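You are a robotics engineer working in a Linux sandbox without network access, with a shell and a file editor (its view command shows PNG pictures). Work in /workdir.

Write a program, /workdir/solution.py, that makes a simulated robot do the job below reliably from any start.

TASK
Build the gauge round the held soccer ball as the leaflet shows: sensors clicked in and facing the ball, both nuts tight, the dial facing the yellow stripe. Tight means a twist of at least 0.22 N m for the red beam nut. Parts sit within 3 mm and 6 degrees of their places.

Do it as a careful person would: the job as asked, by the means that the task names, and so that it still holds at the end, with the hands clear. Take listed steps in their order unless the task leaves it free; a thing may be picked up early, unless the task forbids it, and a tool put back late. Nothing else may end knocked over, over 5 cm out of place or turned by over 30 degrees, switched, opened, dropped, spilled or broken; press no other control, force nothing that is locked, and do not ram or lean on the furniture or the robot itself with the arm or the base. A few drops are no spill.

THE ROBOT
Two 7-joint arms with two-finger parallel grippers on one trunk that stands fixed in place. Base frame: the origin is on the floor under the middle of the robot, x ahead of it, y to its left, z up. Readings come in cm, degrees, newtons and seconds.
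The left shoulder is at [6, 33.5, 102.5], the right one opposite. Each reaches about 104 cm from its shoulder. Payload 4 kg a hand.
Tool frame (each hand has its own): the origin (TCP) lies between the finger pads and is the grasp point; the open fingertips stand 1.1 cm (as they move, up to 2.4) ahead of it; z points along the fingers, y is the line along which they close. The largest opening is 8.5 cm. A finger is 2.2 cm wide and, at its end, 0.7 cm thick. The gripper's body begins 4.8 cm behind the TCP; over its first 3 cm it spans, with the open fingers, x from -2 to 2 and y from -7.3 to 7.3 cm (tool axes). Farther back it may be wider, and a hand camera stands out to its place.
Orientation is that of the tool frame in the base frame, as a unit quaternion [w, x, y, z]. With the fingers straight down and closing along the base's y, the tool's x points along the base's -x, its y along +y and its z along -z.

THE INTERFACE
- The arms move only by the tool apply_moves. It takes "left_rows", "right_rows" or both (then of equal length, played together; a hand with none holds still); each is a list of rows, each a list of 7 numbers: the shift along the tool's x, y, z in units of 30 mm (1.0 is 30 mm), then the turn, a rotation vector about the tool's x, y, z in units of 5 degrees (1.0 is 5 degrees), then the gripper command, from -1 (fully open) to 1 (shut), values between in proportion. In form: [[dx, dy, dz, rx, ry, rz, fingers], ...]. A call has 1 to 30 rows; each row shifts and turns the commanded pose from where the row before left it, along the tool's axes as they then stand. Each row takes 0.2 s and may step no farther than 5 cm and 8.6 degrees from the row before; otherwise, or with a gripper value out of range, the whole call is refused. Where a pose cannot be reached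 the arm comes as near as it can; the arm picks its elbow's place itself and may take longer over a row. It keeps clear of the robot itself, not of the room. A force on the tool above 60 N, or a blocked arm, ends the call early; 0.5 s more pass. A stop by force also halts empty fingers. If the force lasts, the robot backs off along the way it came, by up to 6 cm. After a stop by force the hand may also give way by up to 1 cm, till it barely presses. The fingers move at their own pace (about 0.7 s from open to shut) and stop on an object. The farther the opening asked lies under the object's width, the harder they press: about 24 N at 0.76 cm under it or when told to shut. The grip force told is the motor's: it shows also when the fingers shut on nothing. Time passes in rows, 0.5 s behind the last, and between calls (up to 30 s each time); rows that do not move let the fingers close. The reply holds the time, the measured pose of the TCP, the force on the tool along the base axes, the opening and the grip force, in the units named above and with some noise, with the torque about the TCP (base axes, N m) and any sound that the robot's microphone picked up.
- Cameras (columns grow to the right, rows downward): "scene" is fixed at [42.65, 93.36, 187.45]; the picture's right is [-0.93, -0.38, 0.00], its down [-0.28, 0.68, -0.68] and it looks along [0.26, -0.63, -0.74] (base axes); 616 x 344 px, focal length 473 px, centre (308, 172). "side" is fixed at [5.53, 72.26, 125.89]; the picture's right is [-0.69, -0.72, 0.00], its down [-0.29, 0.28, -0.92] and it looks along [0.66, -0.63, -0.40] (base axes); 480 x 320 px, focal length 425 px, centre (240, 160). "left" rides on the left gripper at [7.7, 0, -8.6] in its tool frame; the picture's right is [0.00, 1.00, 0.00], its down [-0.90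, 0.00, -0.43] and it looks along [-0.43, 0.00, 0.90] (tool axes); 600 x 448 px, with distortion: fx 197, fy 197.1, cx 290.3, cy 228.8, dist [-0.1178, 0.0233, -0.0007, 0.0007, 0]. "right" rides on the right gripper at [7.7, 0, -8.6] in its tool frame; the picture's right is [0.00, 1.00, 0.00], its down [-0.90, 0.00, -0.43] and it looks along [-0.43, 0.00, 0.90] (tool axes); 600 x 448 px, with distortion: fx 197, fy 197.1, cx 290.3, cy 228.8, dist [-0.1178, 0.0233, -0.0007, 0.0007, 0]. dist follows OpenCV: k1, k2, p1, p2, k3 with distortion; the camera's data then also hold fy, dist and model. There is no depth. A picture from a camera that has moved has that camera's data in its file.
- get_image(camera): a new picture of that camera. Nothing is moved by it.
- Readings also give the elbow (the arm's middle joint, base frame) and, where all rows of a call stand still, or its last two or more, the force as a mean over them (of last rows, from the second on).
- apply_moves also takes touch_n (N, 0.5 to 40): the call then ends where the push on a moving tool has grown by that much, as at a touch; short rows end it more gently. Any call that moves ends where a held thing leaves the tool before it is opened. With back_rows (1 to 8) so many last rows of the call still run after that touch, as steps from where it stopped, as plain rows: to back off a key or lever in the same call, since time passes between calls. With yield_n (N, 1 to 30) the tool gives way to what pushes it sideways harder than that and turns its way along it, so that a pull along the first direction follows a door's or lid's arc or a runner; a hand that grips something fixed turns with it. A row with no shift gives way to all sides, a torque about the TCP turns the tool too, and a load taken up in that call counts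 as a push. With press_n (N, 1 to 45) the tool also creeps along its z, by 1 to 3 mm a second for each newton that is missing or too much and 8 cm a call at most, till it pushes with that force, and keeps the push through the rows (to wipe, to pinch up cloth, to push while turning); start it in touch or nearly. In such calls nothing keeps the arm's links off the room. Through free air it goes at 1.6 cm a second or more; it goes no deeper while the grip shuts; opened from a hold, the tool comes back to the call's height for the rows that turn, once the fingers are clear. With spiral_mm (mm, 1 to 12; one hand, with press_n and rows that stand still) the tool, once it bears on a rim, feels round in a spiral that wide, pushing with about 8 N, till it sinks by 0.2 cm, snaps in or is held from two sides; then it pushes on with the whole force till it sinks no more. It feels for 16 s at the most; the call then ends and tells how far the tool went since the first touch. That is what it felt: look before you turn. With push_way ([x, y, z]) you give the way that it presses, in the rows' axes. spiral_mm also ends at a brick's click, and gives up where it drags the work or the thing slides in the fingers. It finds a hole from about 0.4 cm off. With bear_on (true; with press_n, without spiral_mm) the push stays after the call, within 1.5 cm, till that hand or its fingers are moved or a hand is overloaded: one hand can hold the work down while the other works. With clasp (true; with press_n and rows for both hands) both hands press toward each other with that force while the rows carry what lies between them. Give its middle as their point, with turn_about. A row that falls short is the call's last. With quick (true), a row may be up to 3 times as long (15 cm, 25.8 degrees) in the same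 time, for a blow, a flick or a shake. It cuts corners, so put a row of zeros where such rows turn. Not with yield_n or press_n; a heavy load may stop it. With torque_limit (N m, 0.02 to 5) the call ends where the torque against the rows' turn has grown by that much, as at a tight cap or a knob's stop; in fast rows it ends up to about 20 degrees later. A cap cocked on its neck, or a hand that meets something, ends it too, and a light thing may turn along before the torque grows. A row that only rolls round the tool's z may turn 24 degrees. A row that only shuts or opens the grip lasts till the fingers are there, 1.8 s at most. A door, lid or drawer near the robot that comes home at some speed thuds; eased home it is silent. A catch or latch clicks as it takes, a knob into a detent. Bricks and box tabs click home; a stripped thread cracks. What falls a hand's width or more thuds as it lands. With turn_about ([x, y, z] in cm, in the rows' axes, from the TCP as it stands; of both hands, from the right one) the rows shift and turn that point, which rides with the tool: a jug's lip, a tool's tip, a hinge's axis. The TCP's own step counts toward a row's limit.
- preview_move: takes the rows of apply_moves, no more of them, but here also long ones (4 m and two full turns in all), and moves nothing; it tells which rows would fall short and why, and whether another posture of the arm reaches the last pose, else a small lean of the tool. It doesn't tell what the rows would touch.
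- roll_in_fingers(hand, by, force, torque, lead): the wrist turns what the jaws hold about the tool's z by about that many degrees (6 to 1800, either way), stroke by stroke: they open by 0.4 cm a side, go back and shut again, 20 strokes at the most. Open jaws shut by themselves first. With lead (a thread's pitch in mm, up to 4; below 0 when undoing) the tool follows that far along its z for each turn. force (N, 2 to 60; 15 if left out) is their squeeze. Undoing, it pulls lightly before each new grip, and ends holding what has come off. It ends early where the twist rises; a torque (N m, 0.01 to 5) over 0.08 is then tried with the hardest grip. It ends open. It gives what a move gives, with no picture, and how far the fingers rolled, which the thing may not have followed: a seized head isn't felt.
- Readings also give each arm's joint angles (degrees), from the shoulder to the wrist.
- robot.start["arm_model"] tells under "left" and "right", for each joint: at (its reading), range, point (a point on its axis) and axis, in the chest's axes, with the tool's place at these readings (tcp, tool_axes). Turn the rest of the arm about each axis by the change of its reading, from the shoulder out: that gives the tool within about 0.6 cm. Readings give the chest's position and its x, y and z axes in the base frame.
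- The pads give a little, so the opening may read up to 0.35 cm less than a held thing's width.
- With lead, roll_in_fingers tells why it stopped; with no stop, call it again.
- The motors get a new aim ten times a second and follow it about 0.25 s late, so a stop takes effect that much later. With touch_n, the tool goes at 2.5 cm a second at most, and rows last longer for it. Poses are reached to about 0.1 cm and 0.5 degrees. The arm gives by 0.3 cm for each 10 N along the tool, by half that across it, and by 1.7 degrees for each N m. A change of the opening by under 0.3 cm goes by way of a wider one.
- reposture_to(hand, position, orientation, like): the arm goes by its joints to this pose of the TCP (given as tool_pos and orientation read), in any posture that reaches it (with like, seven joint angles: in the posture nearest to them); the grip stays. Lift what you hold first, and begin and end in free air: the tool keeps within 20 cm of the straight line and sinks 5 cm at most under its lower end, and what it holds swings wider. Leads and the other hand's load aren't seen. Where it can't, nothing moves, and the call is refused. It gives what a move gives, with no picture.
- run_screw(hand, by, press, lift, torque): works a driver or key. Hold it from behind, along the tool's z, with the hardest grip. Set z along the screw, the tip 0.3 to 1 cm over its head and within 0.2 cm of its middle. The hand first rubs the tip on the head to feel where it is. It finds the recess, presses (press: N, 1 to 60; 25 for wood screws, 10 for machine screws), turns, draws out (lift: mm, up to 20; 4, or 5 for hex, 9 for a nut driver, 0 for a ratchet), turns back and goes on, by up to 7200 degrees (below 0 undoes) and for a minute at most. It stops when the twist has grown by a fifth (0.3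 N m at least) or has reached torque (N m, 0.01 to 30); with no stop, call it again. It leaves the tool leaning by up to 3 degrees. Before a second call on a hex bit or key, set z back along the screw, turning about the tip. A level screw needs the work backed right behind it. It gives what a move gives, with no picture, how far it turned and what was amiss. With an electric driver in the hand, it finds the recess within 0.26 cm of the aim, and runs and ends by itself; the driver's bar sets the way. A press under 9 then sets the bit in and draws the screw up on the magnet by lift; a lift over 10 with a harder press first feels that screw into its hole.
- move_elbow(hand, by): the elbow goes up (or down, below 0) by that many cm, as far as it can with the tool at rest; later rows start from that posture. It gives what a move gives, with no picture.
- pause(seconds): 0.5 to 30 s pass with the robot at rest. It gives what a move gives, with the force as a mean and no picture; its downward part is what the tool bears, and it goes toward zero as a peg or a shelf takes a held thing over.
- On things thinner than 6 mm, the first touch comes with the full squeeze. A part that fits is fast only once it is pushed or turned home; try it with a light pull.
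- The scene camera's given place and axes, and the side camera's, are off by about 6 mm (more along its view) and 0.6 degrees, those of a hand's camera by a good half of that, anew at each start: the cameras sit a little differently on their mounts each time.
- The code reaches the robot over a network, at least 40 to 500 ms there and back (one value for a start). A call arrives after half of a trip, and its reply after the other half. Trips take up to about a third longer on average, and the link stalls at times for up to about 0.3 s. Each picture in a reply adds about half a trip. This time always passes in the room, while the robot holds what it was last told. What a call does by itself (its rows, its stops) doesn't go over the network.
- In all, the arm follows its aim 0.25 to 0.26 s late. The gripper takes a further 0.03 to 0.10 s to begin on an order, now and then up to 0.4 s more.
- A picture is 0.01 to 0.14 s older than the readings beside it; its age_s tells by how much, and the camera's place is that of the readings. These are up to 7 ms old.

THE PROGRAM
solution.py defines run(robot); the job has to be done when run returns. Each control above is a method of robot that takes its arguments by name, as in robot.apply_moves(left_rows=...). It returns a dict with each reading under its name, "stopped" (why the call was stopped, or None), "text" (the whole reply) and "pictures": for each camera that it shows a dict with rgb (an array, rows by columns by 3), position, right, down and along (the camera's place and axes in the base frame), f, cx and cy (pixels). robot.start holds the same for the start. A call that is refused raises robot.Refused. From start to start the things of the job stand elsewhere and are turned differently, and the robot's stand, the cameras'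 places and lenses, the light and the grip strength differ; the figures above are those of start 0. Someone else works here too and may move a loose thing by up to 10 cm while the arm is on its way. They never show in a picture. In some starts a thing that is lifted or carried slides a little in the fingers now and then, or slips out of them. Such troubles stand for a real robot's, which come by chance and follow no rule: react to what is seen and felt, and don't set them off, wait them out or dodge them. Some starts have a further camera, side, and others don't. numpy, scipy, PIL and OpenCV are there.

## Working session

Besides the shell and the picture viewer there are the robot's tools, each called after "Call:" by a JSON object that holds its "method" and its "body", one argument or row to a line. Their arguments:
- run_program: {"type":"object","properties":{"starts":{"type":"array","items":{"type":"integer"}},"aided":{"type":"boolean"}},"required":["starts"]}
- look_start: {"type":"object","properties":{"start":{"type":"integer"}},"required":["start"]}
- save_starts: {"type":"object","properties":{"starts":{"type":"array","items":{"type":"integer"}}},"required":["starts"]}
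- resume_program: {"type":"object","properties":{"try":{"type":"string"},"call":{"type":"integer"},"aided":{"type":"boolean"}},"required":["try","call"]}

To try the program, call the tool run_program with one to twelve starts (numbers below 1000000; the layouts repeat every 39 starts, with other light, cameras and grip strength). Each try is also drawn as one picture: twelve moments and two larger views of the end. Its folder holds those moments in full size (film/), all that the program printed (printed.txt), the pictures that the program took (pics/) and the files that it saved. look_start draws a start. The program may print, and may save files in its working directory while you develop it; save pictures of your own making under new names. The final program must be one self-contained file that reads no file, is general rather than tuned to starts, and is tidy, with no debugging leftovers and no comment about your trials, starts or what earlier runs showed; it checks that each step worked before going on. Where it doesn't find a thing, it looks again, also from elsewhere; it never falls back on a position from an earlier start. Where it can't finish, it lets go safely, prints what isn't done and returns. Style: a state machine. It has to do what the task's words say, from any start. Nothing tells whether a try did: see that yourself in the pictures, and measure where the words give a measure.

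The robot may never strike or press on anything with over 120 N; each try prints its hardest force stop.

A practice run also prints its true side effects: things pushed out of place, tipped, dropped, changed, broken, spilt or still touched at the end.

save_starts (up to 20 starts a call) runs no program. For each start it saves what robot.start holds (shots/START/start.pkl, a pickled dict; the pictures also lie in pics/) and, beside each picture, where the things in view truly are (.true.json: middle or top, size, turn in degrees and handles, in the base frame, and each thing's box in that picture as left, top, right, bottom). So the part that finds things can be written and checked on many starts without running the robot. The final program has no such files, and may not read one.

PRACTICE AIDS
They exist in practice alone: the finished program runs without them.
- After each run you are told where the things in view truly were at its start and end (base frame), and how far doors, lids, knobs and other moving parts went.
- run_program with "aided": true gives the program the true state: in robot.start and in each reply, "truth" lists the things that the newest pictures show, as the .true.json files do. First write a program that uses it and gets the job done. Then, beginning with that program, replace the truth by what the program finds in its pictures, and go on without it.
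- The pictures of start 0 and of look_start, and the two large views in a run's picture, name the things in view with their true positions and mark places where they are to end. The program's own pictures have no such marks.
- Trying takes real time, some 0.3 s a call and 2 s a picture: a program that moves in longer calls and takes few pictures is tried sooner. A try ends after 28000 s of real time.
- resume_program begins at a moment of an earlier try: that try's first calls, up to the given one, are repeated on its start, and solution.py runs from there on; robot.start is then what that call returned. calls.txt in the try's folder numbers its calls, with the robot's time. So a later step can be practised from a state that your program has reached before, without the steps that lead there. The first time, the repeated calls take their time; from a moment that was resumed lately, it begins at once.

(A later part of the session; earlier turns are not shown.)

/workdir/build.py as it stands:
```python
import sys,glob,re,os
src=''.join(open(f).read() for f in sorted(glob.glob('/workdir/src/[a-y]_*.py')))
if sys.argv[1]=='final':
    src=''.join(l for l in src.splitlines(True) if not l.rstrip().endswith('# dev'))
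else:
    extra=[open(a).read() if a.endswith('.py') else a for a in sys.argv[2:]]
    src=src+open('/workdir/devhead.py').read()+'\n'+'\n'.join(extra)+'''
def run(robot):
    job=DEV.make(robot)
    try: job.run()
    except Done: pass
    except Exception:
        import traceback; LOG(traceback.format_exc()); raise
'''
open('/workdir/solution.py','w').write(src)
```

```bash
cd /workdir && ls && wc -l src/*.py && ls runs | tail -20 && cat devhead.py
```

```text
__pycache__
_all.py
ball.py
build.py
cal.py
dbg.py
dev.py
devhead.py
devlog.py
e1.py
e2.py
ed.py
ex1.py
exlib.py
f0.txt
f1.txt
f2.txt
fake.py
fk.sh
fr.sh
ik.pkl
lg.py
mount005.pkl
mount005b.pkl
o.png
o1.png
pics
runs
shots
sm.py
solution.py
src
start0
sum26.sh
t1.py
t10.py
t11.py
t12.py
t13.py
t14.py
t15.py
t16.py
t17.py
t18.py
t19.py
t2.py
t20.py
t21.py
t22.py
t23.py
t24.py
t25.py
t26.py
t27.py
t28.py
t29.py
t3.py
t30.py
t31.py
t4.py
t5.py
t6.py
t7.py
t8.py
t9.py
t_dial.py
t_face.py
t_hold.py
t_hold2.py
t_mv.py
t_rep.py
tools.py
v
x1.py
x2.py
x3.py
   232 src/a_geometry.py
   160 src/b_parts.py
   246 src/c_vision.py
   301 src/d_motion.py
   324 src/e_grips.py
   331 src/f_finding.py
   111 src/f_model.py
   249 src/g_arm.py
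   591 src/h_job.py
  2545 total
018_start18
018_start19
018_start20
018_start21
019_start0
019_start1
019_start2
019_start3
019_start4
019_start5
019_start6
019_start7
020_start10
020_start11
020_start12
020_start13
020_start14
020_start15
020_start8
020_start9
import sys,os,glob,json,pickle,re,resource
sys.path.insert(0,'/workdir')
from devlog import *
def true_parts(things):
    out=[]
    for t in things:
        c=t['centre']; n=t['name']; y=t['yaw']; z0,z1=t['foot_top_z']; T=shift(c[0],c[1],z0)@turn(z=y)
        if n=='profile post': out.append((POST,shift(*c)@turn(z=y)@turn(x=-t['tilt'])@shift(z=-15.3)))
        if n=='square spacer': out.append((SPACER,T))
        if n=='sensor carrier': out.append((CARRIER,T@shift(-1.8)))
        if n=='gauge beam': out.append((BEAM,T))
        if n=='gauge bush': out.append((BUSH,T@shift(z=1.4)))
        if n=='red beam nut': out.append((NUT,T))
        if n=='distance sensor': out.append((SENSOR,T@shift(z=1.0)))
        if n=='dial gauge': out.append((DIAL,T@turn(z=90)@shift(z=3.6)))
    return out


class Pk(pickle.Pickler):
    def persistent_id(s,o):
        if o is DEV.robot: return 'robot'
        if isinstance(o,View):
            if not hasattr(o,'file'):
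                DEV.k+=1; o.file=os.path.abspath('view%d.pkl'%DEV.k)
                pickle.dump((o.smooth.astype(np.float16),o.tool,o.opening),open(o.file,'wb'))
            return (o.file,o.lens)
        if isinstance(o,Kind): return 'g:'+o.name.upper()
        if isinstance(o,type) and globals().get(o.__name__) is o and o.__module__==Job.__module__: return 'g:'+o.__name__
class Upk(pickle.Unpickler):
    seen={}
    def persistent_load(s,i):
        if isinstance(i,tuple):
            if (id(s),i[0]) not in s.seen:
                v=View.__new__(View); sm,v.tool,v.opening=pickle.load(open(i[0],'rb')); v.smooth=sm.astype(np.float32)
                v.file,v.lens=i; v.maps={}; v.gripper=Solids(gripper_boxes(v.opening)); s.__dict__.setdefault('mine',{})
                return s.mine.setdefault(i[0],v)
        return DEV.robot if i=='robot' else globals()[i[2:]]
class Dev:
    stop_after=None; script=None; at=None; then=None; robot=None; resumed=None
    def begin(s,job,state):
        job.steps=[t for t in job.steps if t.kind not in s.skip]
        if s.resumed: state=getattr(job,s.then or s.resumed)
        if s.script: s.script(job); s.enter(job,job.finish); return getattr(job,s.then) if s.then else None
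        return state
    def make(s,robot):
        st=robot.start; s.robot=robot
        s.start=int(re.findall(r'start(\d+)',os.getcwd())[-1])
        if st['time']==0: return Job(robot)
        fs=sorted(glob.glob('/workdir/runs/%s/st_%d-*%s.pkl'%(*s.load,s.at or '')),key=lambda f:int(f.split('-')[-2])); f=fs[0]
        job=Upk(open(f,'rb')).load(); s.resumed=f.split('-')[-1][:-4]; LOG.n=s.load[1]; LOG.t=st['time']
        job.arms['left'].readings.update(st); LOG('RESUMED',f,st['time'])
        for a in job.arms.values():
            if apart(a.aimed,a.tool)[0]>.4: a.aimed=a.tool
        return job
    k=0; bad=0; cap=1750
    def enter(s,job,state):
        LOG.tag='%s/%s'%(job.step.name if job.step else '',state.__name__); LOG('==',LOG.tag,'n',LOG.n,'cpu %.0f'%time.process_time(),'mem',resource.getrusage(0).ru_maxrss//1000)
        s.k+=1
        if True:
            r=job.arms['left'].readings; r.pop('pictures',None)
            Pk(open('st_%d-%.1f-%d-%s.pkl'%(LOG.n,LOG.t,s.k,state.__name__),'wb')).dump(job)
        s.bad+=state.__name__=='recover'
        if LOG.t>s.cap or s.bad>12: raise Done()
        if state.__name__=='next_step':
            if s.stop_after is not None and sum(t.done for t in job.steps)>=s.stop_after: raise Done()
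    def fill(s,job):
        import tools
        T=true_parts(tools.truth(s.start%39))
        for K,p in T:
            next(q for q in job.bench.parts if q.kind is K and q.pose is None).pose=p
        job.bench.place_block()
    def found(s,part,m):
        if m is None: return LOG('  found',part.kind.name,None)
        c=carry(m.pose,CENTRE[part.kind.name]); tr=''
        T=[t for t in s.truth or [] if t['name']==NAMES[part.kind.name]]
        if T: t=min(T,key=lambda t:np.linalg.norm(t['centre']-c)); tr='true %s tilt %s'%(t['centre'],t.get('tilt'))
        LOG('  found',part.kind.name,c.round(1),'lean %.0f yaw %.0f sup %.2f n %d sc %.2f'%(lean(m.pose),np.degrees(np.arctan2(m.pose[1,0],m.pose[0,0])),m.support,m.count,m.score),tr)
    def review(s,bench,view,near):
        o=[]
        for p in near:
            m=bench.search([view],p).fit(p.pose,p.freedom(p.pose))
            if m.samples>=40 and m.merit<.45: o.append('%s %d %.2f %.2f'%(p.kind.name,m.samples,m.support,m.score))
        if o: LOG('  review',' | '.join(o))
    def match(s,name,m,pose,kind,frame=None):
        F=np.eye(4) if frame is None else frame.copy()
        if frame is None: F[:3,3]=carry(pose,kind.middle)
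        tr=''
        if s.truth:
            c=carry(m.pose,CENTRE[kind.name]); T=[t for t in s.truth if t['name']==NAMES[kind.name]]
            if T:
                t=min(T,key=lambda t:np.linalg.norm(t['centre']-c)); tr='ERR %s tilt %s/%.0f'%((c-t['centre']).round(2),t.get('tilt'),lean(m.pose))
                if frame is not None: tr+=' prior %s'%(carry(pose,CENTRE[kind.name])-t['centre']).round(2)
        LOG('  match',name,six(inverse(F)@m.pose@inverse(pose)@F),'sup %.2f n %d sc %.2f'%(m.support,m.count,m.score),tr)
        pickle.dump(dict(pose=m.pose,prior=pose),open('m%04d.pkl'%LOG.n,'wb'))
    def nut(s,job):
        job.arm.look()
        if s.truth: LOG('  nuts',[(t['centre'],t['yaw'],t['tilt']) for t in s.truth if 'nut' in t['name'] and t['centre'][2]>90])
    skip=()
    def predict(s,arm,rows): s.q=arm.chain.trace(arm.posture[None],rows)[0][-1,0]
    def compare(s,arm):
        if np.abs(s.q-arm.posture).max()>6: LOG('  posture off',s.q.round(),arm.posture.round())
    @property
    def truth(s):
        t=LOG.truth
        return t['things'] if isinstance(t,dict) and 'things' in t else t
NAMES=dict(post='profile post',spacer='square spacer',carrier='sensor carrier',beam='gauge beam',bush='gauge bush',nut='red beam nut',sensor='distance sensor',dial='dial gauge')
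CENTRE={k:np.array(v,float) for k,v in dict(post=(0,0,15.3),spacer=(0,0,3),carrier=(1.8,0,1.3),beam=(0,0,.8),bush=(0,0,-.2),nut=(0,0,.9),sensor=(0,0,1.1),dial=(0,0,2.3)).items()}
class Done(Exception): pass
DEV=Dev()
```

```bash
cd /workdir && cat src/h_job.py
```

```text
# --------------------------------------------------------------------------- the job

SIDES = {"right": -1, "left": 1}
OVERVIEWS = {"right": [shift(55, -45, 105) @ aim(0, 20), shift(50, -14, 100) @ aim(5, 22)],
             "left": [shift(55, 25, 105) @ aim(0, 20)]}
PARKING = {"right": shift(42, -42, 108) @ aim(0, 25), "left": shift(42, 38, 108) @ aim(0, 25)}
# Where a hand looks from: its place from the base's middle, its yaw and its pitch, for the left side.
CLOSE_LOOKS = [(-16, 17, 14, -10, 22), (-5, 28, 16, -55, 20), (7, 35, 19, 0, 20), (-16, 36, 19, 0, 15)]
FURTHER_LOOKS = [(-22, 0, 17, 0, 25), (10, 30, 20, -35, 40), (-8, 47, 22, -15, 25), (-18, 22, 30, 0, 20),
                 (-12, 18, 42, 0, 22), (-12, 5, 44, 0, 22)]
LIFT = straight_up(5.0)     # how a part is taken off the bench
PECKS = [(0, 0), (-1, 0), (1, 0), (0, -1), (0, 1), (-1, -1), (1, 1), (-1, 1), (1, -1), (0, 0)]
STROKE = 105                # how far a nut is turned with one grip
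NUT_TORQUE = 0.35           # N m
MOST_SETBACKS = 8           # in one step


class Step:
    """One part to be built in; seat is its place in the base's axes."""

    def __init__(self, name, kind, seat):
        self.name, self.kind, self.seat = name, kind, seat
        self.done, self.detours = False, 0
        self.shunned = []       # moves that the arm could not begin

    def allows(self, move):
        return not any(move.resembles(other) for other in self.shunned)


def leaflet():
    """The steps in the leaflet's order."""
    def pair(kind, height, reach=POST_REACH):
        return [Step(f"{side} {kind.name}", kind, shift(0, sign * reach, height) @ turn(z=-90 * sign))
                for side, sign in SIDES.items()]

    carriers, beam_top = SOCKET_HEIGHT + SPACER_HEIGHT, POST_LENGTH + BEAM_THICKNESS
    return [*pair(POST, 0), *pair(SPACER, SOCKET_HEIGHT), *pair(CARRIER, carriers),
            *pair(SENSOR, carriers + CARRIER_HEIGHT, POST_REACH - SENSOR_REACH),
            Step("beam", BEAM, shift(z=POST_LENGTH) @ turn(z=90)), *pair(NUT, beam_top),
            Step("bush", BUSH, shift(z=beam_top)), Step("dial", DIAL, shift(z=BALL_HEIGHT + BALL_RADIUS + DIAL_STEM))]


class Job:
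    """A state machine: each state is a method that returns the next state, or None at the end.

    survey -> next_step -> plan -> approach -> pick -> bring -> put [-> screw] -> release [-> snap]
    -> inspect -> next_step ... -> finish. A Setback leads to recover, and from there to look_round,
    carry_on or next_step; too many of them lead to give_up.
    """

    def __init__(self, robot):
        self.robot, readings = robot, dict(robot.start)
        self.arms = {hand: Arm(robot, hand, readings) for hand in SIDES}
        self.steps = leaflet()
        self.bench = Bench([step.kind for step in self.steps])
        self.step = self.part = self.arm = self.move = None
        self.final = False      # whether the move under way ends in the part's seat
        self.setbacks = 0

    def run(self):
        state = self.survey
        state = DEV.begin(self, state)  # dev
        while state:
            try:
                DEV.enter(self, state)  # dev
                state = state()
            except (Setback, self.robot.Refused) as trouble:
                print(f"{self.step.name if self.step else 'survey'}: {trouble}")
                LOG("SETBACK", trouble)  # dev
                self.setbacks += 1
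                state = self.recover if self.setbacks <= MOST_SETBACKS else self.give_up

    # ----------------------------------------------------------------------- getting about

    def room(self, arm):
        """What one arm has to keep clear of, the other arm included."""
        return self.bench.room(balls=[ball for other in self.arms.values() if other is not arm for ball in other.bulk()])

    def park(self, arm):
        if apart(arm.aimed, PARKING[arm.hand])[0] > 1:
            arm.go(PARKING[arm.hand], self.room(arm))

    def make_room_for(self, arm):
        for other in self.arms.values():
            if other is not arm:
                self.park(other)

    def look_from(self, arm, tool):
        arm.go(tool, self.room(arm))
        return arm.look()

    def lookouts(self, arm, looks):
        sign, middle = SIDES[arm.hand], shift(*self.bench.base[:3, 3])
        return [middle @ shift(x, sign * y, z) @ aim(sign * yaw, pitch) for x, y, z, yaw, pitch in looks]

    # ----------------------------------------------------------------------- seats

    @property
    def seat(self):
        return self.bench.base @ self.step.seat

    def loose_parts(self):
        """The parts that could serve for this step; one that is already on the seat is the only one."""
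        loose = [part for part in self.bench.parts if part.kind is self.step.kind and not part.built and part.pose is not None]
        return [part for part in loose if self.on_seat(part)] or loose

    def on_seat(self, part):
        """Whether a part is in its seat or on the way into it."""
        x, y, z = part.middle - carry(self.seat, part.kind.middle)
        return math.hypot(x, y) < 1.2 and -1 < z < part.kind.hover and lean(part.pose) < 20

    def is_home(self, part):
        kind, (x, y, z) = part.kind, part.middle - carry(self.seat, part.kind.middle)
        if kind in (SENSOR, NUT):
            return part.fast and self.on_seat(part) and kind.angle(part.pose, self.seat) < 30
        askew = lean(part.pose) > 12 if kind is BUSH else kind.angle(part.pose, self.seat) > 5
        return math.hypot(x, y) < 0.6 and -1 < z < 0.4 and not askew

    def target(self, part):
        """The part's seat. The fingers hold a sensor and the bush too low to take them all the way home."""
        kind, room = part.kind, self.bench.room(part)
        if kind is SENSOR:
            side = np.sign(self.step.seat[1, 3])
            pose = self.seat @ shift(z=0.55) @ turn(y=-2) @ turn(z=-2 * side)      # leaning away from the ball
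            lead = np.array([[0, 0, kind.hover - 0.55], [-2.5, -0.3 * side, 3.5]]) @ self.bench.base[:3, :3].T
            return Site(pose, lead, room, kind.rim, kind.home, cramped=True)
        short = 0.5 if kind is BUSH else 0
        return Site(raised(self.seat, short), straight_up(kind.hover - short), room, kind.rim, kind.home, STROKE * (kind is NUT))

    def source(self, part, target):
        """Where a part is taken from. One that sits badly in its seat is drawn out the way it went in."""
        if not self.on_seat(part):
            return Site(part.pose, LIFT, target.room)
        out = max((part.pose - target.poses[0])[2, 3], 0)
        return target.but(poses=part.pose, lead=target.lead - out * UP)

    def stops(self, part):
        """Sites at which a part can be set down: a sensor's own hole in the block, and the bench."""
        room, hole = self.bench.room(part), part.pose if part.pose is not None and in_block(part.pose) else part.hole
        if part.kind is SENSOR and hole is not None:
            yield Site(hole @ spins(180), np.array([[0, 0, SENSOR.hover], [0, 0, 5]]), room, PEG_LENGTH)
        for rest in part.kind.rests:
            poses = self.bench.free_places(part, rest)
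            if len(poses):
                yield Site(poses, LIFT, room)

    # ----------------------------------------------------------------------- states: finding things

    def survey(self):
        """Finds the base, with it how the two hand cameras really sit, and then the parts."""
        self.bench.base, views = None, []
        for hand, arm in self.arms.items():
            aside = shift(*DICE.normal(0, min(self.setbacks, 2), 3))
            own = [self.look_from(arm, aside @ tool) for tool in OVERVIEWS[hand]]
            arm.lens.wood = wood_tint(own)
            views += own
        self.bench.base = find_stripe(views)
        if self.bench.base is None:
            raise Setback("the yellow stripe is not to be seen")
        for arm in self.arms.values():
            self.make_room_for(arm)
            views += [self.look_from(arm, aside @ tool) for tool in self.lookouts(arm, CLOSE_LOOKS)]
        base = calibrate(views, self.bench.base)
        if base is None:
            raise Setback("the base does not fit its pictures")
        self.bench.base, self.setbacks = base, 0
        for part in self.bench.parts:
            self.bench.find(part, views)
        return self.look_round

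    def look_round(self):
        """Looks for the parts that are not known, from one place after another, the likeliest first."""
        bench = self.bench
        lost = [part for part in bench.parts if part.pose is None]
        if not lost:
            return self.next_step
        place = next((part.last_seen for part in lost if part.last_seen is not None), bench.base[:3, 3])
        lookouts = [(arm, tool) for arm in self.arms.values() for tool in self.lookouts(arm, CLOSE_LOOKS + FURTHER_LOOKS)]
        lookouts.sort(key=lambda lookout: np.linalg.norm((carry(lookout[1], np.array([5, 0, 12])) - place) * [1, 1, 0.7]))
        lookouts.sort(key=lambda lookout, first=lookouts[0][0]: lookout[0] is not first)
        views = []
        for arm, tool in lookouts:
            if bench.room().tool_gaps(tool[None], gripper_balls(WIDEST))[0] < 2:
                continue
            self.make_room_for(arm)
            if arm.asked_opening < WIDEST:
                arm.open_to(WIDEST)
            try:
                views.append(self.look_from(arm, tool))
            except NoWay:
                continue
            if len(views) > 1:
                self.seek(lost, views[-4:])
            if all(part.pose is not None for part in lost):
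                break
        return self.next_step

    def seek(self, parts, views):
        for part in parts:
            if part.pose is None and part is self.part and self.final and not self.step.done:
                search, freedom = self.bench.search(views, part), propped(part.kind, self.seat)
                match = max((search.near(raised(self.seat, share * part.kind.rim), freedom) for share in (0, 0.5, 1)),
                            key=lambda match: match.sure * match.merit)
                DEV.found(part, match)  # dev
                if match.sure:
                    part.pose, part.level = match.pose, False
            if part.pose is None:
                self.bench.find(part, views)

    def next_step(self):
        self.step = next((step for step in self.steps if not step.done), None)
        if self.step is None:
            return self.finish
        parts = self.loose_parts()
        if not parts:
            self.setbacks += 2
            raise Setback("the part is not to be seen")
        if self.is_home(parts[0]):
            parts[0].built = self.step.done = True
            parts[0].pose, self.setbacks = self.seat, 0
            return self.next_step
        if parts[0] is self.part and self.part.kind is SENSOR and self.on_seat(self.part) and self.setbacks < 2:
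            return self.snap
        return self.plan

    # ----------------------------------------------------------------------- states: planning

    def plan(self):
        """Chooses the part, the arm and the grip; a part is set down between where none will do."""
        for self.final, moves in self.choices():
            moves = sorted(filter(self.step.allows, moves), key=lambda move: move.cost + 0.5 * self.setbacks * DICE.random())
            self.move = next((move for move in moves[:10] if move.route()), None)
            if self.move:
                self.part, self.arm = self.move.part, self.move.arm
                self.step.detours += not self.final
                LOG("plan", self.final, moves.index(self.move), self.arm.hand, self.move.cost, self.move.strain, desc(self.move.take.tool), self.move.take.opening, "->", desc(self.move.leave.tool), self.move.leave.opening)  # dev
                return self.approach
        self.step.shunned.clear()
        if self.setbacks % 2:
            for part in self.loose_parts():
                part.forget()
        raise Setback("there is no way to take it to its place")

    def choices(self):
        """Lists of moves, from the plainest on, and whether they end in the seat."""
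        parts = self.loose_parts()
        yield True, [move for part in parts for move in self.direct_moves(part)]
        for stops in zip(*map(self.stops, parts)) if self.step.detours < 6 else ():
            yield False, [move for part, stop in zip(parts, stops) for move in self.detours(part, stop)]

    def direct_moves(self, part):
        moves, site = [], self.target(part)
        for arm in self.arms.values():
            target = Options(part.kind, site, arm.chain)
            source = Options(part.kind, self.source(part, site), arm.chain, np.isfinite(target.least))
            moves += moves_between(arm, part, source, target)
        for move in moves:
            move.cost += apart(part.pose, self.seat)[0] / 25
        return moves

    def detours(self, part, stop):
        """Moves to a place from which another grip or the other arm can take the part to its seat."""
        kind, target = part.kind, self.target(part)
        source, legs = self.source(part, target), {}
        for arm, site in itertools.product(self.arms.values(), (source, target)):
            there = Options(kind, site, arm.chain)
            here = Options(kind, stop, arm.chain, there.cheapest_grips(14))
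            legs[arm, site] = there, (here.by_pose() + there.least + kind.grips[2]).min(1)
        extras = [(apart(pose, part.pose)[0] + apart(pose, self.seat)[0]) / 40 + kind.angle(pose, self.seat) / 120
                  if apart(pose, part.pose)[0] > 3 or kind.angle(pose, part.pose) > 20 else np.inf for pose in stop.poses]
        totals = [(legs[first, source][1][i] + legs[second, target][1][i] + extra, first, second, i)
                  for first, second in itertools.product(self.arms.values(), repeat=2) for i, extra in enumerate(extras)]
        for _, first, second, i in sorted((total for total in totals if total[0] < np.inf), key=lambda total: total[0])[:10]:
            both = []
            for arm, site in ((first, source), (second, target)):
                there = legs[arm, site][0]
                here = Options(kind, stop.but(poses=stop.poses[i]), arm.chain, there.cheapest_grips(14))
                moves = moves_between(arm, part, *((there, here) if site is source else (here, there)))
                both.append(sorted(filter(self.step.allows, moves), key=lambda move: move.cost))
            if both[0] and any(move.route() for move in both[1][:3]):
                for move in both[0]:
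                    move.cost += both[1][0].cost + extras[i]
                return both[0]
        return []

    # ----------------------------------------------------------------------- states: moving a part

    def approach(self):
        """Brings the open hand before the part and looks whether all is still as planned."""
        arm, part, take = self.arm, self.part, self.move.take
        self.make_room_for(arm)
        arm.open_to(take.opening)
        try:
            arm.go(take.back, self.room(arm), self.move.path, self.move.postures, self.move.strain)
        except NoWay:
            self.step.shunned.append(self.move)
            raise
        view = arm.look()
        match = self.bench.search([view], part).near(take.part, part.freedom(take.part))
        DEV.match("approach", match, take.part, part.kind)  # dev
        if match.likely:
            part.pose = match.pose
            part.views.append(view)
        else:
            part.forget()
        if self.bench.review(view) or part.pose is None:
            raise Setback("something has been moved")
        distance, angle = apart(part.pose @ take.grip, take.tool)
        if distance > 0.8 or angle > 6:
            raise Setback("it lies otherwise than planned for")
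        return self.pick

    def pick(self):
        """Puts the fingers round the part, looks once more, and grips."""
        arm, part, take = self.arm, self.part, self.move.take
        tool = part.pose @ take.grip
        if arm.glide(tool @ inverse(take.tool) @ take.back, tool, touch_n=6):
            part.forget()
            raise Setback("the fingers met something on their way to it")
        view, freedom = arm.look(), part.freedom(part.pose)
        DEV.match("alone", self.bench.search([view], part).fit(part.pose, freedom), part.pose, part.kind)  # dev
        if self.bench.search([view], part).fit(part.pose, freedom).refuted:
            part.forget()
            raise Setback("it is not between the fingers")
        DEV.match("between", self.bench.search([*part.views[-2:], view], part).fit(part.pose, freedom), part.pose, part.kind)  # dev
        part.pose = self.bench.search([*part.views[-2:], view], part).fit(part.pose, freedom).pose
        tool = part.pose @ take.grip
        if apart(arm.tool, tool)[0] > 0.15:
            arm.aimed = arm.tool
            arm.glide(tool, step=0.3, touch_n=6)
        arm.open_to(0)
        if not arm.grips(self.move.width):
            arm.open_to(take.opening)
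            part.forget()
            raise Setback("the fingers did not close on it")
        if part.kind is NUT and self.on_seat(part):
            self.move.leave = take
        # The pads centre the part and square it up; what is left is a shift and a turn between them.
        miss = inverse(arm.tool) @ tool
        arm.held = shift(miss[0, 3], 0, miss[2, 3]) @ turn(y=rotation_vector(miss)[1]) @ inverse(take.grip)
        if in_block(part.pose):
            part.hole = part.pose
        arm.load, arm.width, arm.heard_snap, part.pose, part.views = part, self.move.width, False, None, []
        return self.screw if self.move.leave is take else self.bring

    def bring(self):
        arm, take = self.arm, self.move.take
        lead = [shift(*offset) @ arm.aimed for offset in take.site.lead]
        lead[-1] = between(lead[-2] if len(lead) > 1 else arm.aimed, lead[-1], 0.85)
        arm.fly([*along([arm.aimed, *lead, take.top], 1.3)[1:], *self.move.rows])
        return self.put

    def check_hold(self):
        """Looks how the part sits in the fingers, and takes note if it has slid."""
        arm, kind = self.arm, self.part.kind
        if not arm.grips(arm.width):
            raise Setback("it has left the fingers")
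        view = arm.look()
        search, pose = self.bench.search([view], self.part), view.tool @ arm.held
        match = search.near(pose, gripped(kind, view.tool, arm.held))
        DEV.match("hold", match, pose, kind, view.tool)  # dev
        if not match.likely:
            match = search.near(pose, gripped(kind, view.tool, arm.held, 3))
            DEV.match("wide hold", match, pose, kind, view.tool)  # dev
            if match.support < 0.75 or not match.sure:
                return
        distance, angle = apart(view.tool, match.pose @ inverse(arm.held))
        if distance > 0.2 or angle > 1.5:
            arm.held = inverse(view.tool) @ match.pose

    def holding_at(self, offset):
        """The tool's pose that holds the part at a shift from where it is to be left."""
        return shift(*offset) @ self.move.leave.part @ inverse(self.arm.held)

    def height(self):
        """How far the held part is over its seat, or over the place where it is to be set down."""
        middle, goal = self.part.kind.middle, self.seat if self.final else self.move.leave.part
        return (carry(self.arm.tool @ self.arm.held, middle) - carry(goal, middle))[2]

    def lower(self):
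        """Lowers the part straight down till it bears, slowly near the rim and near the end."""
        arm, site = self.arm, self.move.leave.site
        start = self.height()
        heights, end = [start], (site.poses[0] - self.seat)[2, 3] if site.cramped else -1.2
        while heights[-1] > end:
            slow = abs(heights[-1] - site.rim) < 1.2 or heights[-1] < 1.2
            heights.append(max(heights[-1] - (0.2 if slow else 0.5), end))
        arm.play([raised(arm.aimed, height - start) for height in heights[1:]], touch_n=5)
        LOG("height", self.height())  # dev
        if not arm.grips(arm.width):
            raise Setback("it has left the fingers")

    def put(self):
        """Lowers the part into its place by touch; where it bears on the rim, tries a little to each side."""
        arm, site = self.arm, self.move.leave.site
        self.check_hold()
        distance, angle = apart(self.holding_at(site.lead[-1]), self.move.leave.top)
        if distance > 0.8 or angle > 5:
            return self.carry_on
        if arm.glide(*map(self.holding_at, site.lead[::-1]), step=1.0, **({"touch_n": 5} if site.cramped else {})):
            raise Setback("the hand met something over the place")
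        arm.aimed = arm.tool
        if not site.rim:
            self.lower()
            return self.release
        inside, above = max(0.7 * site.rim, site.rim - 1.5, site.home), self.holding_at(site.lead[0])
        for x, y in np.array(PECKS) * (0.2 if self.part.kind is SENSOR else 0.3):
            arm.glide_freely(raised(arm.aimed, min(0.8, (above - arm.aimed)[2, 3])), step=0.5)
            arm.glide_freely(moved_to(above, np.r_[above[:2, 3] + [x, y], arm.aimed[2, 3]]), step=0.5)
            self.lower()
            if self.height() < inside:
                break
        return self.sink

    def sink(self):
        """Takes the part the rest of the way home; where it sticks, feels round for the way on."""
        arm, kind, site, spirals = self.arm, self.part.kind, self.move.leave.site, 0
        while self.height() > site.home:
            before = self.height()
            self.lower()
            if self.height() > before - 0.15:
                if spirals == 2 and self.height() < min(3, site.rim / 2):
                    break       # it may have slid in the fingers; the next look will tell
                if spirals == 2:
                    raise Setback("it does not go into its place")
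                spirals += 1
                arm.play([arm.aimed] * 3, spiral_mm=5, **arm.pressing(6 if kind is SENSOR else 12))
                LOG("height", self.height())  # dev
        return self.screw if kind is NUT else self.release

    def screw(self):
        """Runs a nut down its stud, stroke by stroke, and tightens it."""
        arm, part, opening = self.arm, self.part, self.move.leave.opening
        axis, start, misses = carry(arm.tool @ arm.held, part.kind.middle), raised(arm.tool, -self.height()), 0
        spare = Room([box(0, 130, -70, 70, 0, self.seat[2, 3])], []).tool_gaps(start[None], gripper_balls(arm.width))[0]
        start = raised(start, -np.clip(spare - 0.35, -0.2, 0.3))      # as low as the beam lets the fingers go
        LOG("spare", spare)  # dev
        part.pose, part.level, arm.load = self.seat, False, None      # the stud keeps it from here on

        def turned(tool, angles):
            return [shift(*axis) @ turn(z=-angle) @ shift(*-axis) @ tool for angle in angles]

        def swing_back():
            angle = apart(start, arm.aimed)[1]
            rows = [arm.aimed, *turned(start, np.linspace(angle, 0, 2 + int(angle / 8))[1:])]
            arm.play(rows, [opening] * len(rows))
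            arm.aimed = arm.tool

        def tighten():
            swing_back()
            arm.play([start, start], [opening, 0])
            for angle in range(3, STROKE, 3):
                arm.play(turned(start, [angle] * 3))
                LOG("tighten", angle, "twist", arm.twist(axis))  # dev
                if arm.twist(axis) > NUT_TORQUE:
                    return True
                if angle > 12 and arm.twist(axis) < 0.06:
                    return False
            return False

        arm.play(turned(arm.aimed, np.linspace(5, STROKE, 21)), torque_limit=0.25, **arm.pressing(5))
        for _ in range(40):
            swing_back()
            rows = [start, start, *turned(start, np.linspace(7.5, STROKE, 14))]
            stopped = arm.play(rows, [opening] + [arm.width - 0.45] * (len(rows) - 1), torque_limit=0.15)
            _ % 4 == 0 and DEV.nut(self)  # dev
            misses = 0 if arm.grips(arm.width) else misses + 1
            if misses == 3:
                arm.open_to(opening)
                part.forget()
                raise Setback("it has left its stud")
            if stopped and tighten():
                part.fast = True
                swing_back()
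                return self.release
        arm.open_to(opening)
        raise Setback("it does not get tight")

    def release(self):
        arm, part, leave = self.arm, self.part, self.move.leave
        tool = arm.tool
        arm.open_to(leave.opening)
        part.pose, part.level, arm.load = self.seat if self.final else leave.part, not self.final, None
        arm.glide_freely(shift(*(leave.back - leave.tool)[:3, 3]) @ tool, step=1.0 if leave.site.cramped else 2.0)
        return self.snap if leave.site.cramped else self.inspect

    def snap(self):
        """Presses a sensor home with the edge of the shut fingertips, till it clicks."""
        arm, side = self.arm, np.sign(self.step.seat[1, 3])
        camera_up = self.move.leave.tool[2, 0] > 0
        top = moved_to(self.bench.base, carry(self.seat, np.array([0.1, 0, SENSOR_HEIGHT])))
        tool = top @ aim(6 * side, 45, camera_up) @ shift(1.1 if camera_up else -1.1, 0, -fingertip(0))
        self.make_room_for(arm)
        arm.open_to(0)
        arm.go(raised(tool, 2), self.room(arm))
        for force in (6, 12, 18):
            touched = arm.glide(raised(tool, -0.8), step=0.25, touch_n=force)
            height = (arm.tool - tool)[2, 3]
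            LOG("snap", arm.heard_snap, height)  # dev
            arm.glide_freely(raised(tool, 2))
            self.part.fast = arm.heard_snap or bool(touched and force > 15 and abs(height) < 0.15)
            if self.part.fast:
                break
        arm.glide_freely(arm.aimed @ shift(z=-6))
        arm.open_to(5)
        if not self.part.fast:
            self.part.forget()
            raise Setback("it does not click")
        return self.inspect

    def inspect(self):
        """Looks whether the part is where it was left."""
        part, view = self.part, self.arm.look()
        freedom = seated(part.kind) if self.final else part.freedom(part.pose)
        match = self.bench.search([view], part).near(part.pose, freedom)
        DEV.match("inspect", match, part.pose, part.kind)  # dev
        if not match.likely:
            part.forget()
            raise Setback("it is not to be seen where it was left")
        if match.sure:
            part.pose, part.views = match.pose, [view]
        if self.final and not self.is_home(part):
            part.forget()
            raise Setback("it does not sit as it should")
        return self.next_step

    # ----------------------------------------------------------------------- states: mishaps and the end

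    def free_hands(self):
        """Takes note of a lost load, and draws the empty hands out of tight places."""
        for arm in self.arms.values():
            if arm.load and not arm.grips(arm.width):
                arm.load.forget(arm.tool[:3, 3])
                arm.load = None
                if arm.opening > 0.3:
                    arm.open_to(arm.opening + 1)
            if not arm.load:
                arm.back_out(self.bench.room())

    def recover(self):
        self.free_hands()
        if self.step is None and not any(part.pose is not None for part in self.bench.parts):
            return self.survey
        return self.carry_on if self.arm and self.arm.load else self.look_round

    def carry_on(self):
        """With the part still in the fingers, finds a new way to its seat, or else to a free place."""
        arm, part, leave = self.arm, self.part, self.move.leave
        arm.aimed = arm.tool
        x, y, z = (arm.tool - self.holding_at(leave.site.lead[0]))[:3, 3]
        if math.hypot(x, y) < 1.5 and z < 0:
            arm.glide_freely(raised(arm.aimed, -z), step=1.0)
        self.check_hold()
        seats = [(True, self.target(part))] if self.final and self.setbacks < 3 else []
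        for final, site in seats + [(False, stop) for stop in self.stops(part) if self.setbacks < 4 or not stop.rim]:
            options = Options(part.kind, site, arm.chain, grips=(inverse(arm.held)[None], np.array([arm.width]), np.zeros(1)))
            options.costs += np.linalg.norm(options.parts[:, :3, 3] - arm.tool[:3, 3], axis=1) / 40
            for stance in options.stances(0, 6):
                if stance.settle(arm.chain, True):
                    arm.go(stance.top, self.room(arm), stance.path(True), stance.postures, stance.strain)
                    self.final, self.move.leave = final, stance
                    return self.put
        raise Setback("there is no place to put it")

    def give_up(self):
        """Sets down what is held, and ends."""
        try:
            self.free_hands()
            if self.arm and self.arm.load:
                self.carry_on()
                self.put()
                self.release()
        except (Setback, self.robot.Refused) as trouble:
            print(f"letting go: {trouble}")
        return self.finish

    def finish(self):
        """Takes the hands away and tells what is left undone."""
        for arm in self.arms.values():
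            try:
                self.park(arm)
            except (Setback, self.robot.Refused) as trouble:
                print(f"parking: {trouble}")
        undone = [step.name for step in self.steps if not step.done]
        print("Not done: " + ", ".join(undone) if undone else "The gauge is built.")


def run(robot):
    Job(robot).run()
```

```bash
cd /workdir && export OPENBLAS_NUM_THREADS=1 && python3 build.py dev && wc solution.py && free -m && du -sh runs && df -h . && cat src/g_arm.py
```

```text
  2662  15544 134619 solution.py
               total        used        free      shared  buff/cache   available
Mem:            3987         365        2854          13        1006        3621
Swap:              0           0           0
6.1G	runs
Filesystem      Size  Used Avail Use% Mounted on
/dev/vda        252G   14G   68G  17% /


# --------------------------------------------------------------------------- driving an arm

GATES = np.array(list(itertools.product((38, 46, 54, 62), range(-45, 46, 15), (100, 111, 122))))    # where postures are changed


class Setback(Exception):
    """A step did not go as planned; the job takes stock and tries again."""


class NoWay(Setback):
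    """An arm finds no clear way to a pose."""


class Arm:
    """One arm with its gripper and camera. aimed is the pose that the arm was last sent to."""

    def __init__(self, robot, hand, readings):
        self.robot, self.hand, self.readings = robot, hand, readings
        self.chain = Chain(robot.start, hand)
        self.lens = Lens(robot.start["pictures"][hand], self.tool)
        self.aimed, self.asked_opening = self.tool, WIDEST
        self.load = self.held = self.width = None   # the Part in the fingers, its pose in tool axes, its width there
        self.heard_snap = False

    def reading(self, name):
        return np.array(self.readings[f"{self.hand}_{name}"], float)

    @property
    def tool(self):
        w, x, y, z = self.reading("orientation")
        pose = shift(*self.reading("tool_pos"))
        pose[:3, :3] = Rotation.from_quat([x, y, z, w]).as_matrix()
        return pose

    @property
    def posture(self):
        return self.reading("joint angles")

    @property
    def opening(self):
        return min(float(self.reading("gripper_width")), WIDEST)

    def grips(self, width):
        """Whether the fingers stand as far apart as they do on a part of this width."""
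        return abs(self.opening - width + 0.1) < 0.35

    def twist(self, axis):
        """The torque on the tool about an upright axis through a point, in N m."""
        lever = (self.tool[:3, 3] - axis) / 100
        return (self.reading("wrist_torque") + np.cross(lever, self.reading("wrist_force")))[2]

    def balls(self):
        """The hand and its load as balls in tool axes."""
        if self.load is None:
            return gripper_balls(round(self.opening, 1))
        return loaded_balls(self.opening, self.load.kind, self.held)

    def bulk(self):
        """The whole arm as a few large balls in the base frame."""
        links = self.chain.links(self.chain.forward(self.posture[None])[1])[0]
        hand = np.array([[0, 0, -2, 8.5], [3, 0, -12, 9.5], [0, 0, -22, 6]])
        return np.r_[np.c_[links, np.full(len(links), LINK_RADIUS)], np.c_[carry(self.tool, hand[:, :3]), hand[:, 3]]]

    def call(self, control, **arguments):
        """Runs one control; tells why it stopped, or None."""
        reply = getattr(self.robot, control)(**arguments)
        self.readings.update(reply)
        self.heard_snap |= "snap" in reply["text"] or "click" in reply["text"]
        LOG.call(self, control, arguments, reply)  # dev
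        return reply["stopped"]

    def look(self):
        reply = self.robot.get_image(camera=self.hand)
        LOG.picture(self, reply["pictures"][self.hand], reply)  # dev
        return View(reply["pictures"][self.hand], self.lens, self.opening)

    def rows_to(self, tools, openings):
        steps = [inverse(a) @ b for a, b in zip([self.aimed, *tools], tools)]
        return {f"{self.hand}_rows": [[*(step[:3, 3] / 3).tolist(), *(rotation_vector(step) / 5).tolist(),
                                       float(np.clip(1 - 2 * opening / WIDEST, -1, 1))]
                                      for step, opening in zip(steps, openings)]}

    def can_follow(self, tools):
        """Asks the robot whether the arm reaches all along a path."""
        corners = [tools[i] for i in sorted(set(np.linspace(0, len(tools) - 1, 30).round().astype(int)))]
        try:
            reply = self.robot.preview_move(**self.rows_to(corners, [self.asked_opening] * len(corners)))
        except self.robot.Refused:
            return False
        LOG.n += 1; LOG("  preview", reply["text"][:300])  # dev
        return "every row is in reach" in reply["text"]

    def play(self, tools, openings=None, **guards):
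        """Sends the tool through poses, one row for each; tells why it stopped, or None."""
        openings = openings or [self.asked_opening] * len(tools)
        for first in range(0, len(tools), 30):
            path, self.asked_opening = tools[first:first + 30], openings[-1]
            stopped = self.call("apply_moves", **self.rows_to(path, openings[first:]), **guards)
            self.aimed = self.tool if stopped or "press_n" in guards else path[-1]
            if stopped:
                return stopped
        return None

    def glide(self, *tools, step=2.0, **guards):
        """Moves the tool in straight lines through poses."""
        return self.play(along([self.aimed, *tools], step)[1:], **guards)

    def fly(self, tools):
        """Plays poses through free air, where nothing should stop the arm."""
        stopped = self.play(tools)
        if stopped:
            raise Setback(stopped)
        distance, angle = apart(self.aimed, self.tool)
        self.aimed = between(self.aimed, self.tool, 0.3 if distance < 0.3 and angle < 1 else 1)
        if distance > 1.5 or angle > 5:
            raise Setback(f"the {self.hand} arm fell short")

    def glide_freely(self, *tools, step=2.0):
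        self.fly(along([self.aimed, *tools], step)[1:])

    def open_to(self, opening):
        return self.play([self.aimed], [opening])

    def pressing(self, force):
        """The arguments for a call that presses straight down."""
        return {"press_n": force, "push_way": (-self.aimed[2, :3]).tolist()}

    def back_out(self, room):
        """Draws the empty hand out of a tight place, straight along the clearest way."""
        self.aimed, balls = self.tool, self.balls()
        if room.tool_gaps(self.aimed[None], balls)[0] < ROOMY:
            back = -self.aimed[:3, 2]
            paths = [np.array([shift(*unit(way) * distance) @ self.aimed for distance in (1, 2.5, 4, 6, STAND_OFF)])
                     for way in (back, back + UP, UP, back - [2, 0, 0])]
            self.glide(max(paths, key=lambda path: np.minimum(room.tool_gaps(path, balls), 0.5).sum())[-1], touch_n=10)

    def try_way(self, goal, room, onward=(), most_strain=3.0):
        """Goes to a tool pose if the arm can follow a clear way there and then onward."""
        for rows, strains in ways(self.chain, room, self.balls(), self.aimed, goal, self.posture[None], onward,
                                  self.load is not None):
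            LOG("  strain", strains[0], most_strain)  # dev
            if strains[0] <= most_strain and self.can_follow([*rows, *onward]):
                DEV.predict(self, rows)  # dev
                self.fly(rows)
                DEV.compare(self)  # dev
                return True
        return False

    def swing(self, posture, cuts=5):
        """Goes straight in the joints to a posture; tells whether it got there.

        Where the tool would stray far from the straight line, the robot takes a way of its own. So this goes in pieces.
        """
        tools = self.chain.forward(np.linspace(self.posture, posture, 9))[0]
        places = tools[:, :3, 3]
        if np.linalg.norm(places - np.linspace(places[0], places[-1], 9), axis=1).max() < 4.5:
            x, y, z, w = Rotation.from_matrix(tools[-1, :3, :3]).as_quat().tolist()
            try:
                stopped = self.call("reposture_to", hand=self.hand, position=places[-1].tolist(),
                                    orientation=[w, x, y, z], like=posture.tolist())
            except self.robot.Refused:
                LOG("  refused", posture)  # dev
                cuts = min(cuts, 2)
            else:
                self.aimed = self.tool
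                LOG("  swung off", np.abs(self.posture - posture).max())  # dev
                if stopped:
                    raise Setback(stopped)
                return True
        return cuts > 0 and self.swing((self.posture + posture) / 2, cuts - 1) and self.swing(posture, cuts - 1)

    def swings(self, start, ends, room):
        """Postures through which the joints can go from one posture to the first of some others; none if not clear."""
        hub = np.array(self.robot.start["arm_model"][self.hand]["at"])
        for share, end in itertools.product((0, 0.6, 1), ends):
            middle = (start + end) / 2
            middle[:4] += share * (hub[:4] - middle[:4])
            tools, points, _ = self.chain.forward(np.r_[np.linspace(start, middle, 20), np.linspace(middle, end, 20)])
            gaps = np.minimum(room.tool_gaps(tools, self.balls()), room.gaps(self.chain.links(points), LINK_RADIUS))
            if (gaps > np.minimum(gaps[0] - 0.1 + 0.3 * np.arange(40), 2.5)).all():
                return [middle, end] if share else [end]
        return []

    def gates(self, tool, room):
        """A few poses in free air that point the tool the same way, the nearest first."""
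        poses = np.array([moved_to(tool, place) for place in GATES])
        wrists = GATES - self.chain.hand * tool[:3, 2]
        reach = np.linalg.norm(wrists - self.chain.shoulder, axis=1)
        costs = np.linalg.norm(GATES - tool[:3, 3], axis=1) + 4 * np.maximum(np.maximum(46 - reach, reach - 64), 0)
        costs += 3 * np.maximum(26 - wrists[:, 0], 0) + 20 * self.chain.rough_postures(poses)[1].min(1)
        costs[room.tool_gaps(poses, self.balls() + [0, 0, 0, 7]) < ROOMY] = np.inf
        for _ in range(4):
            if np.isfinite(costs.min()):
                yield poses[costs.argmin()]
                costs[np.linalg.norm(GATES - GATES[costs.argmin()], axis=1) < 16] = np.inf

    def retreats(self, room):
        """Rows that take the hand into free air, and the posture in which they end."""
        if room.tool_gaps(self.aimed[None], self.balls() + [0, 0, 0, 4])[0] >= ROOMY:
            yield [], self.posture
        for gate in (raised(self.aimed, 8), *self.gates(self.aimed, room), next(self.gates(moved_to(aim(0, 10), self.aimed[:3, 3]), room))):
            rows = Way(self.chain, room, self.balls(), self.aimed, gate, self.load is not None).rows()
            if rows is not None:
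                trail, strains = self.chain.trace(self.posture[None], rows, room)
                if strains[0] < 4:
                    yield rows, trail[-1, 0]

    def arrivals(self, goal, postures, room, onward):
        """Rows from free air to the goal, and the postures in which to begin them so as to end in one of those given."""
        for gate in self.gates(goal, room):
            rows = Way(self.chain, room, self.balls(), gate, goal).rows()
            if rows is not None:
                trail, strains = self.chain.trace(postures, [*rows[::-1], gate])
                starts = trail[-1, np.isfinite(strains)]
                if len(starts):
                    costs = self.chain.trace(starts, [gate, *rows, *onward], room)[1] + 0.05 * np.arange(len(starts))
                    costs += np.abs(starts - self.posture).max(1) / 300
                    yield [gate, *rows], starts[np.argsort(costs)[:(costs < costs.min() + 1).sum()]]

    def go_round(self, goal, postures, room, onward):
        """Draws back into free air, changes posture there and comes to the goal in one of the postures."""
        for rows, starts in self.arrivals(goal, postures, room, onward):
            for retreat, posture in self.retreats(room) if len(starts) else ():
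                if self.swings(posture, starts, room) and (not len(retreat) or self.can_follow(retreat)):
                    self.fly(retreat)
                    swings = self.swings(self.posture, starts, room)
                    if swings and all(map(self.swing, swings)) and self.can_follow([*rows, *onward]):
                        DEV.predict(self, rows)  # dev
                        self.fly(rows)
                        DEV.compare(self)  # dev
                        return
                    break
        raise NoWay(f"the {self.hand} arm finds no way to its next place")

    def go(self, goal, room, onward=(), postures=None, strain=0.7):
        """Goes to a tool pose, in a posture in which it can go onward, as those given can."""
        distance, angle = apart(self.aimed, goal)
        if distance < 0.3 and angle < 1 and not len(onward):
            return
        if self.reading("elbow")[1] < BENCH_RIGHT + 14:
            self.call("move_elbow", hand=self.hand, by=8)
        if self.try_way(goal, room, onward, strain + 0.6):
            return
        if postures is None:
            postures, strains = (value[0] for value in self.chain.rough_postures(goal[None]))
            postures = self.chain.follow(postures[np.argsort(strains)[:8]], goal, 5)[0]
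        self.go_round(goal, postures, room, onward)
```

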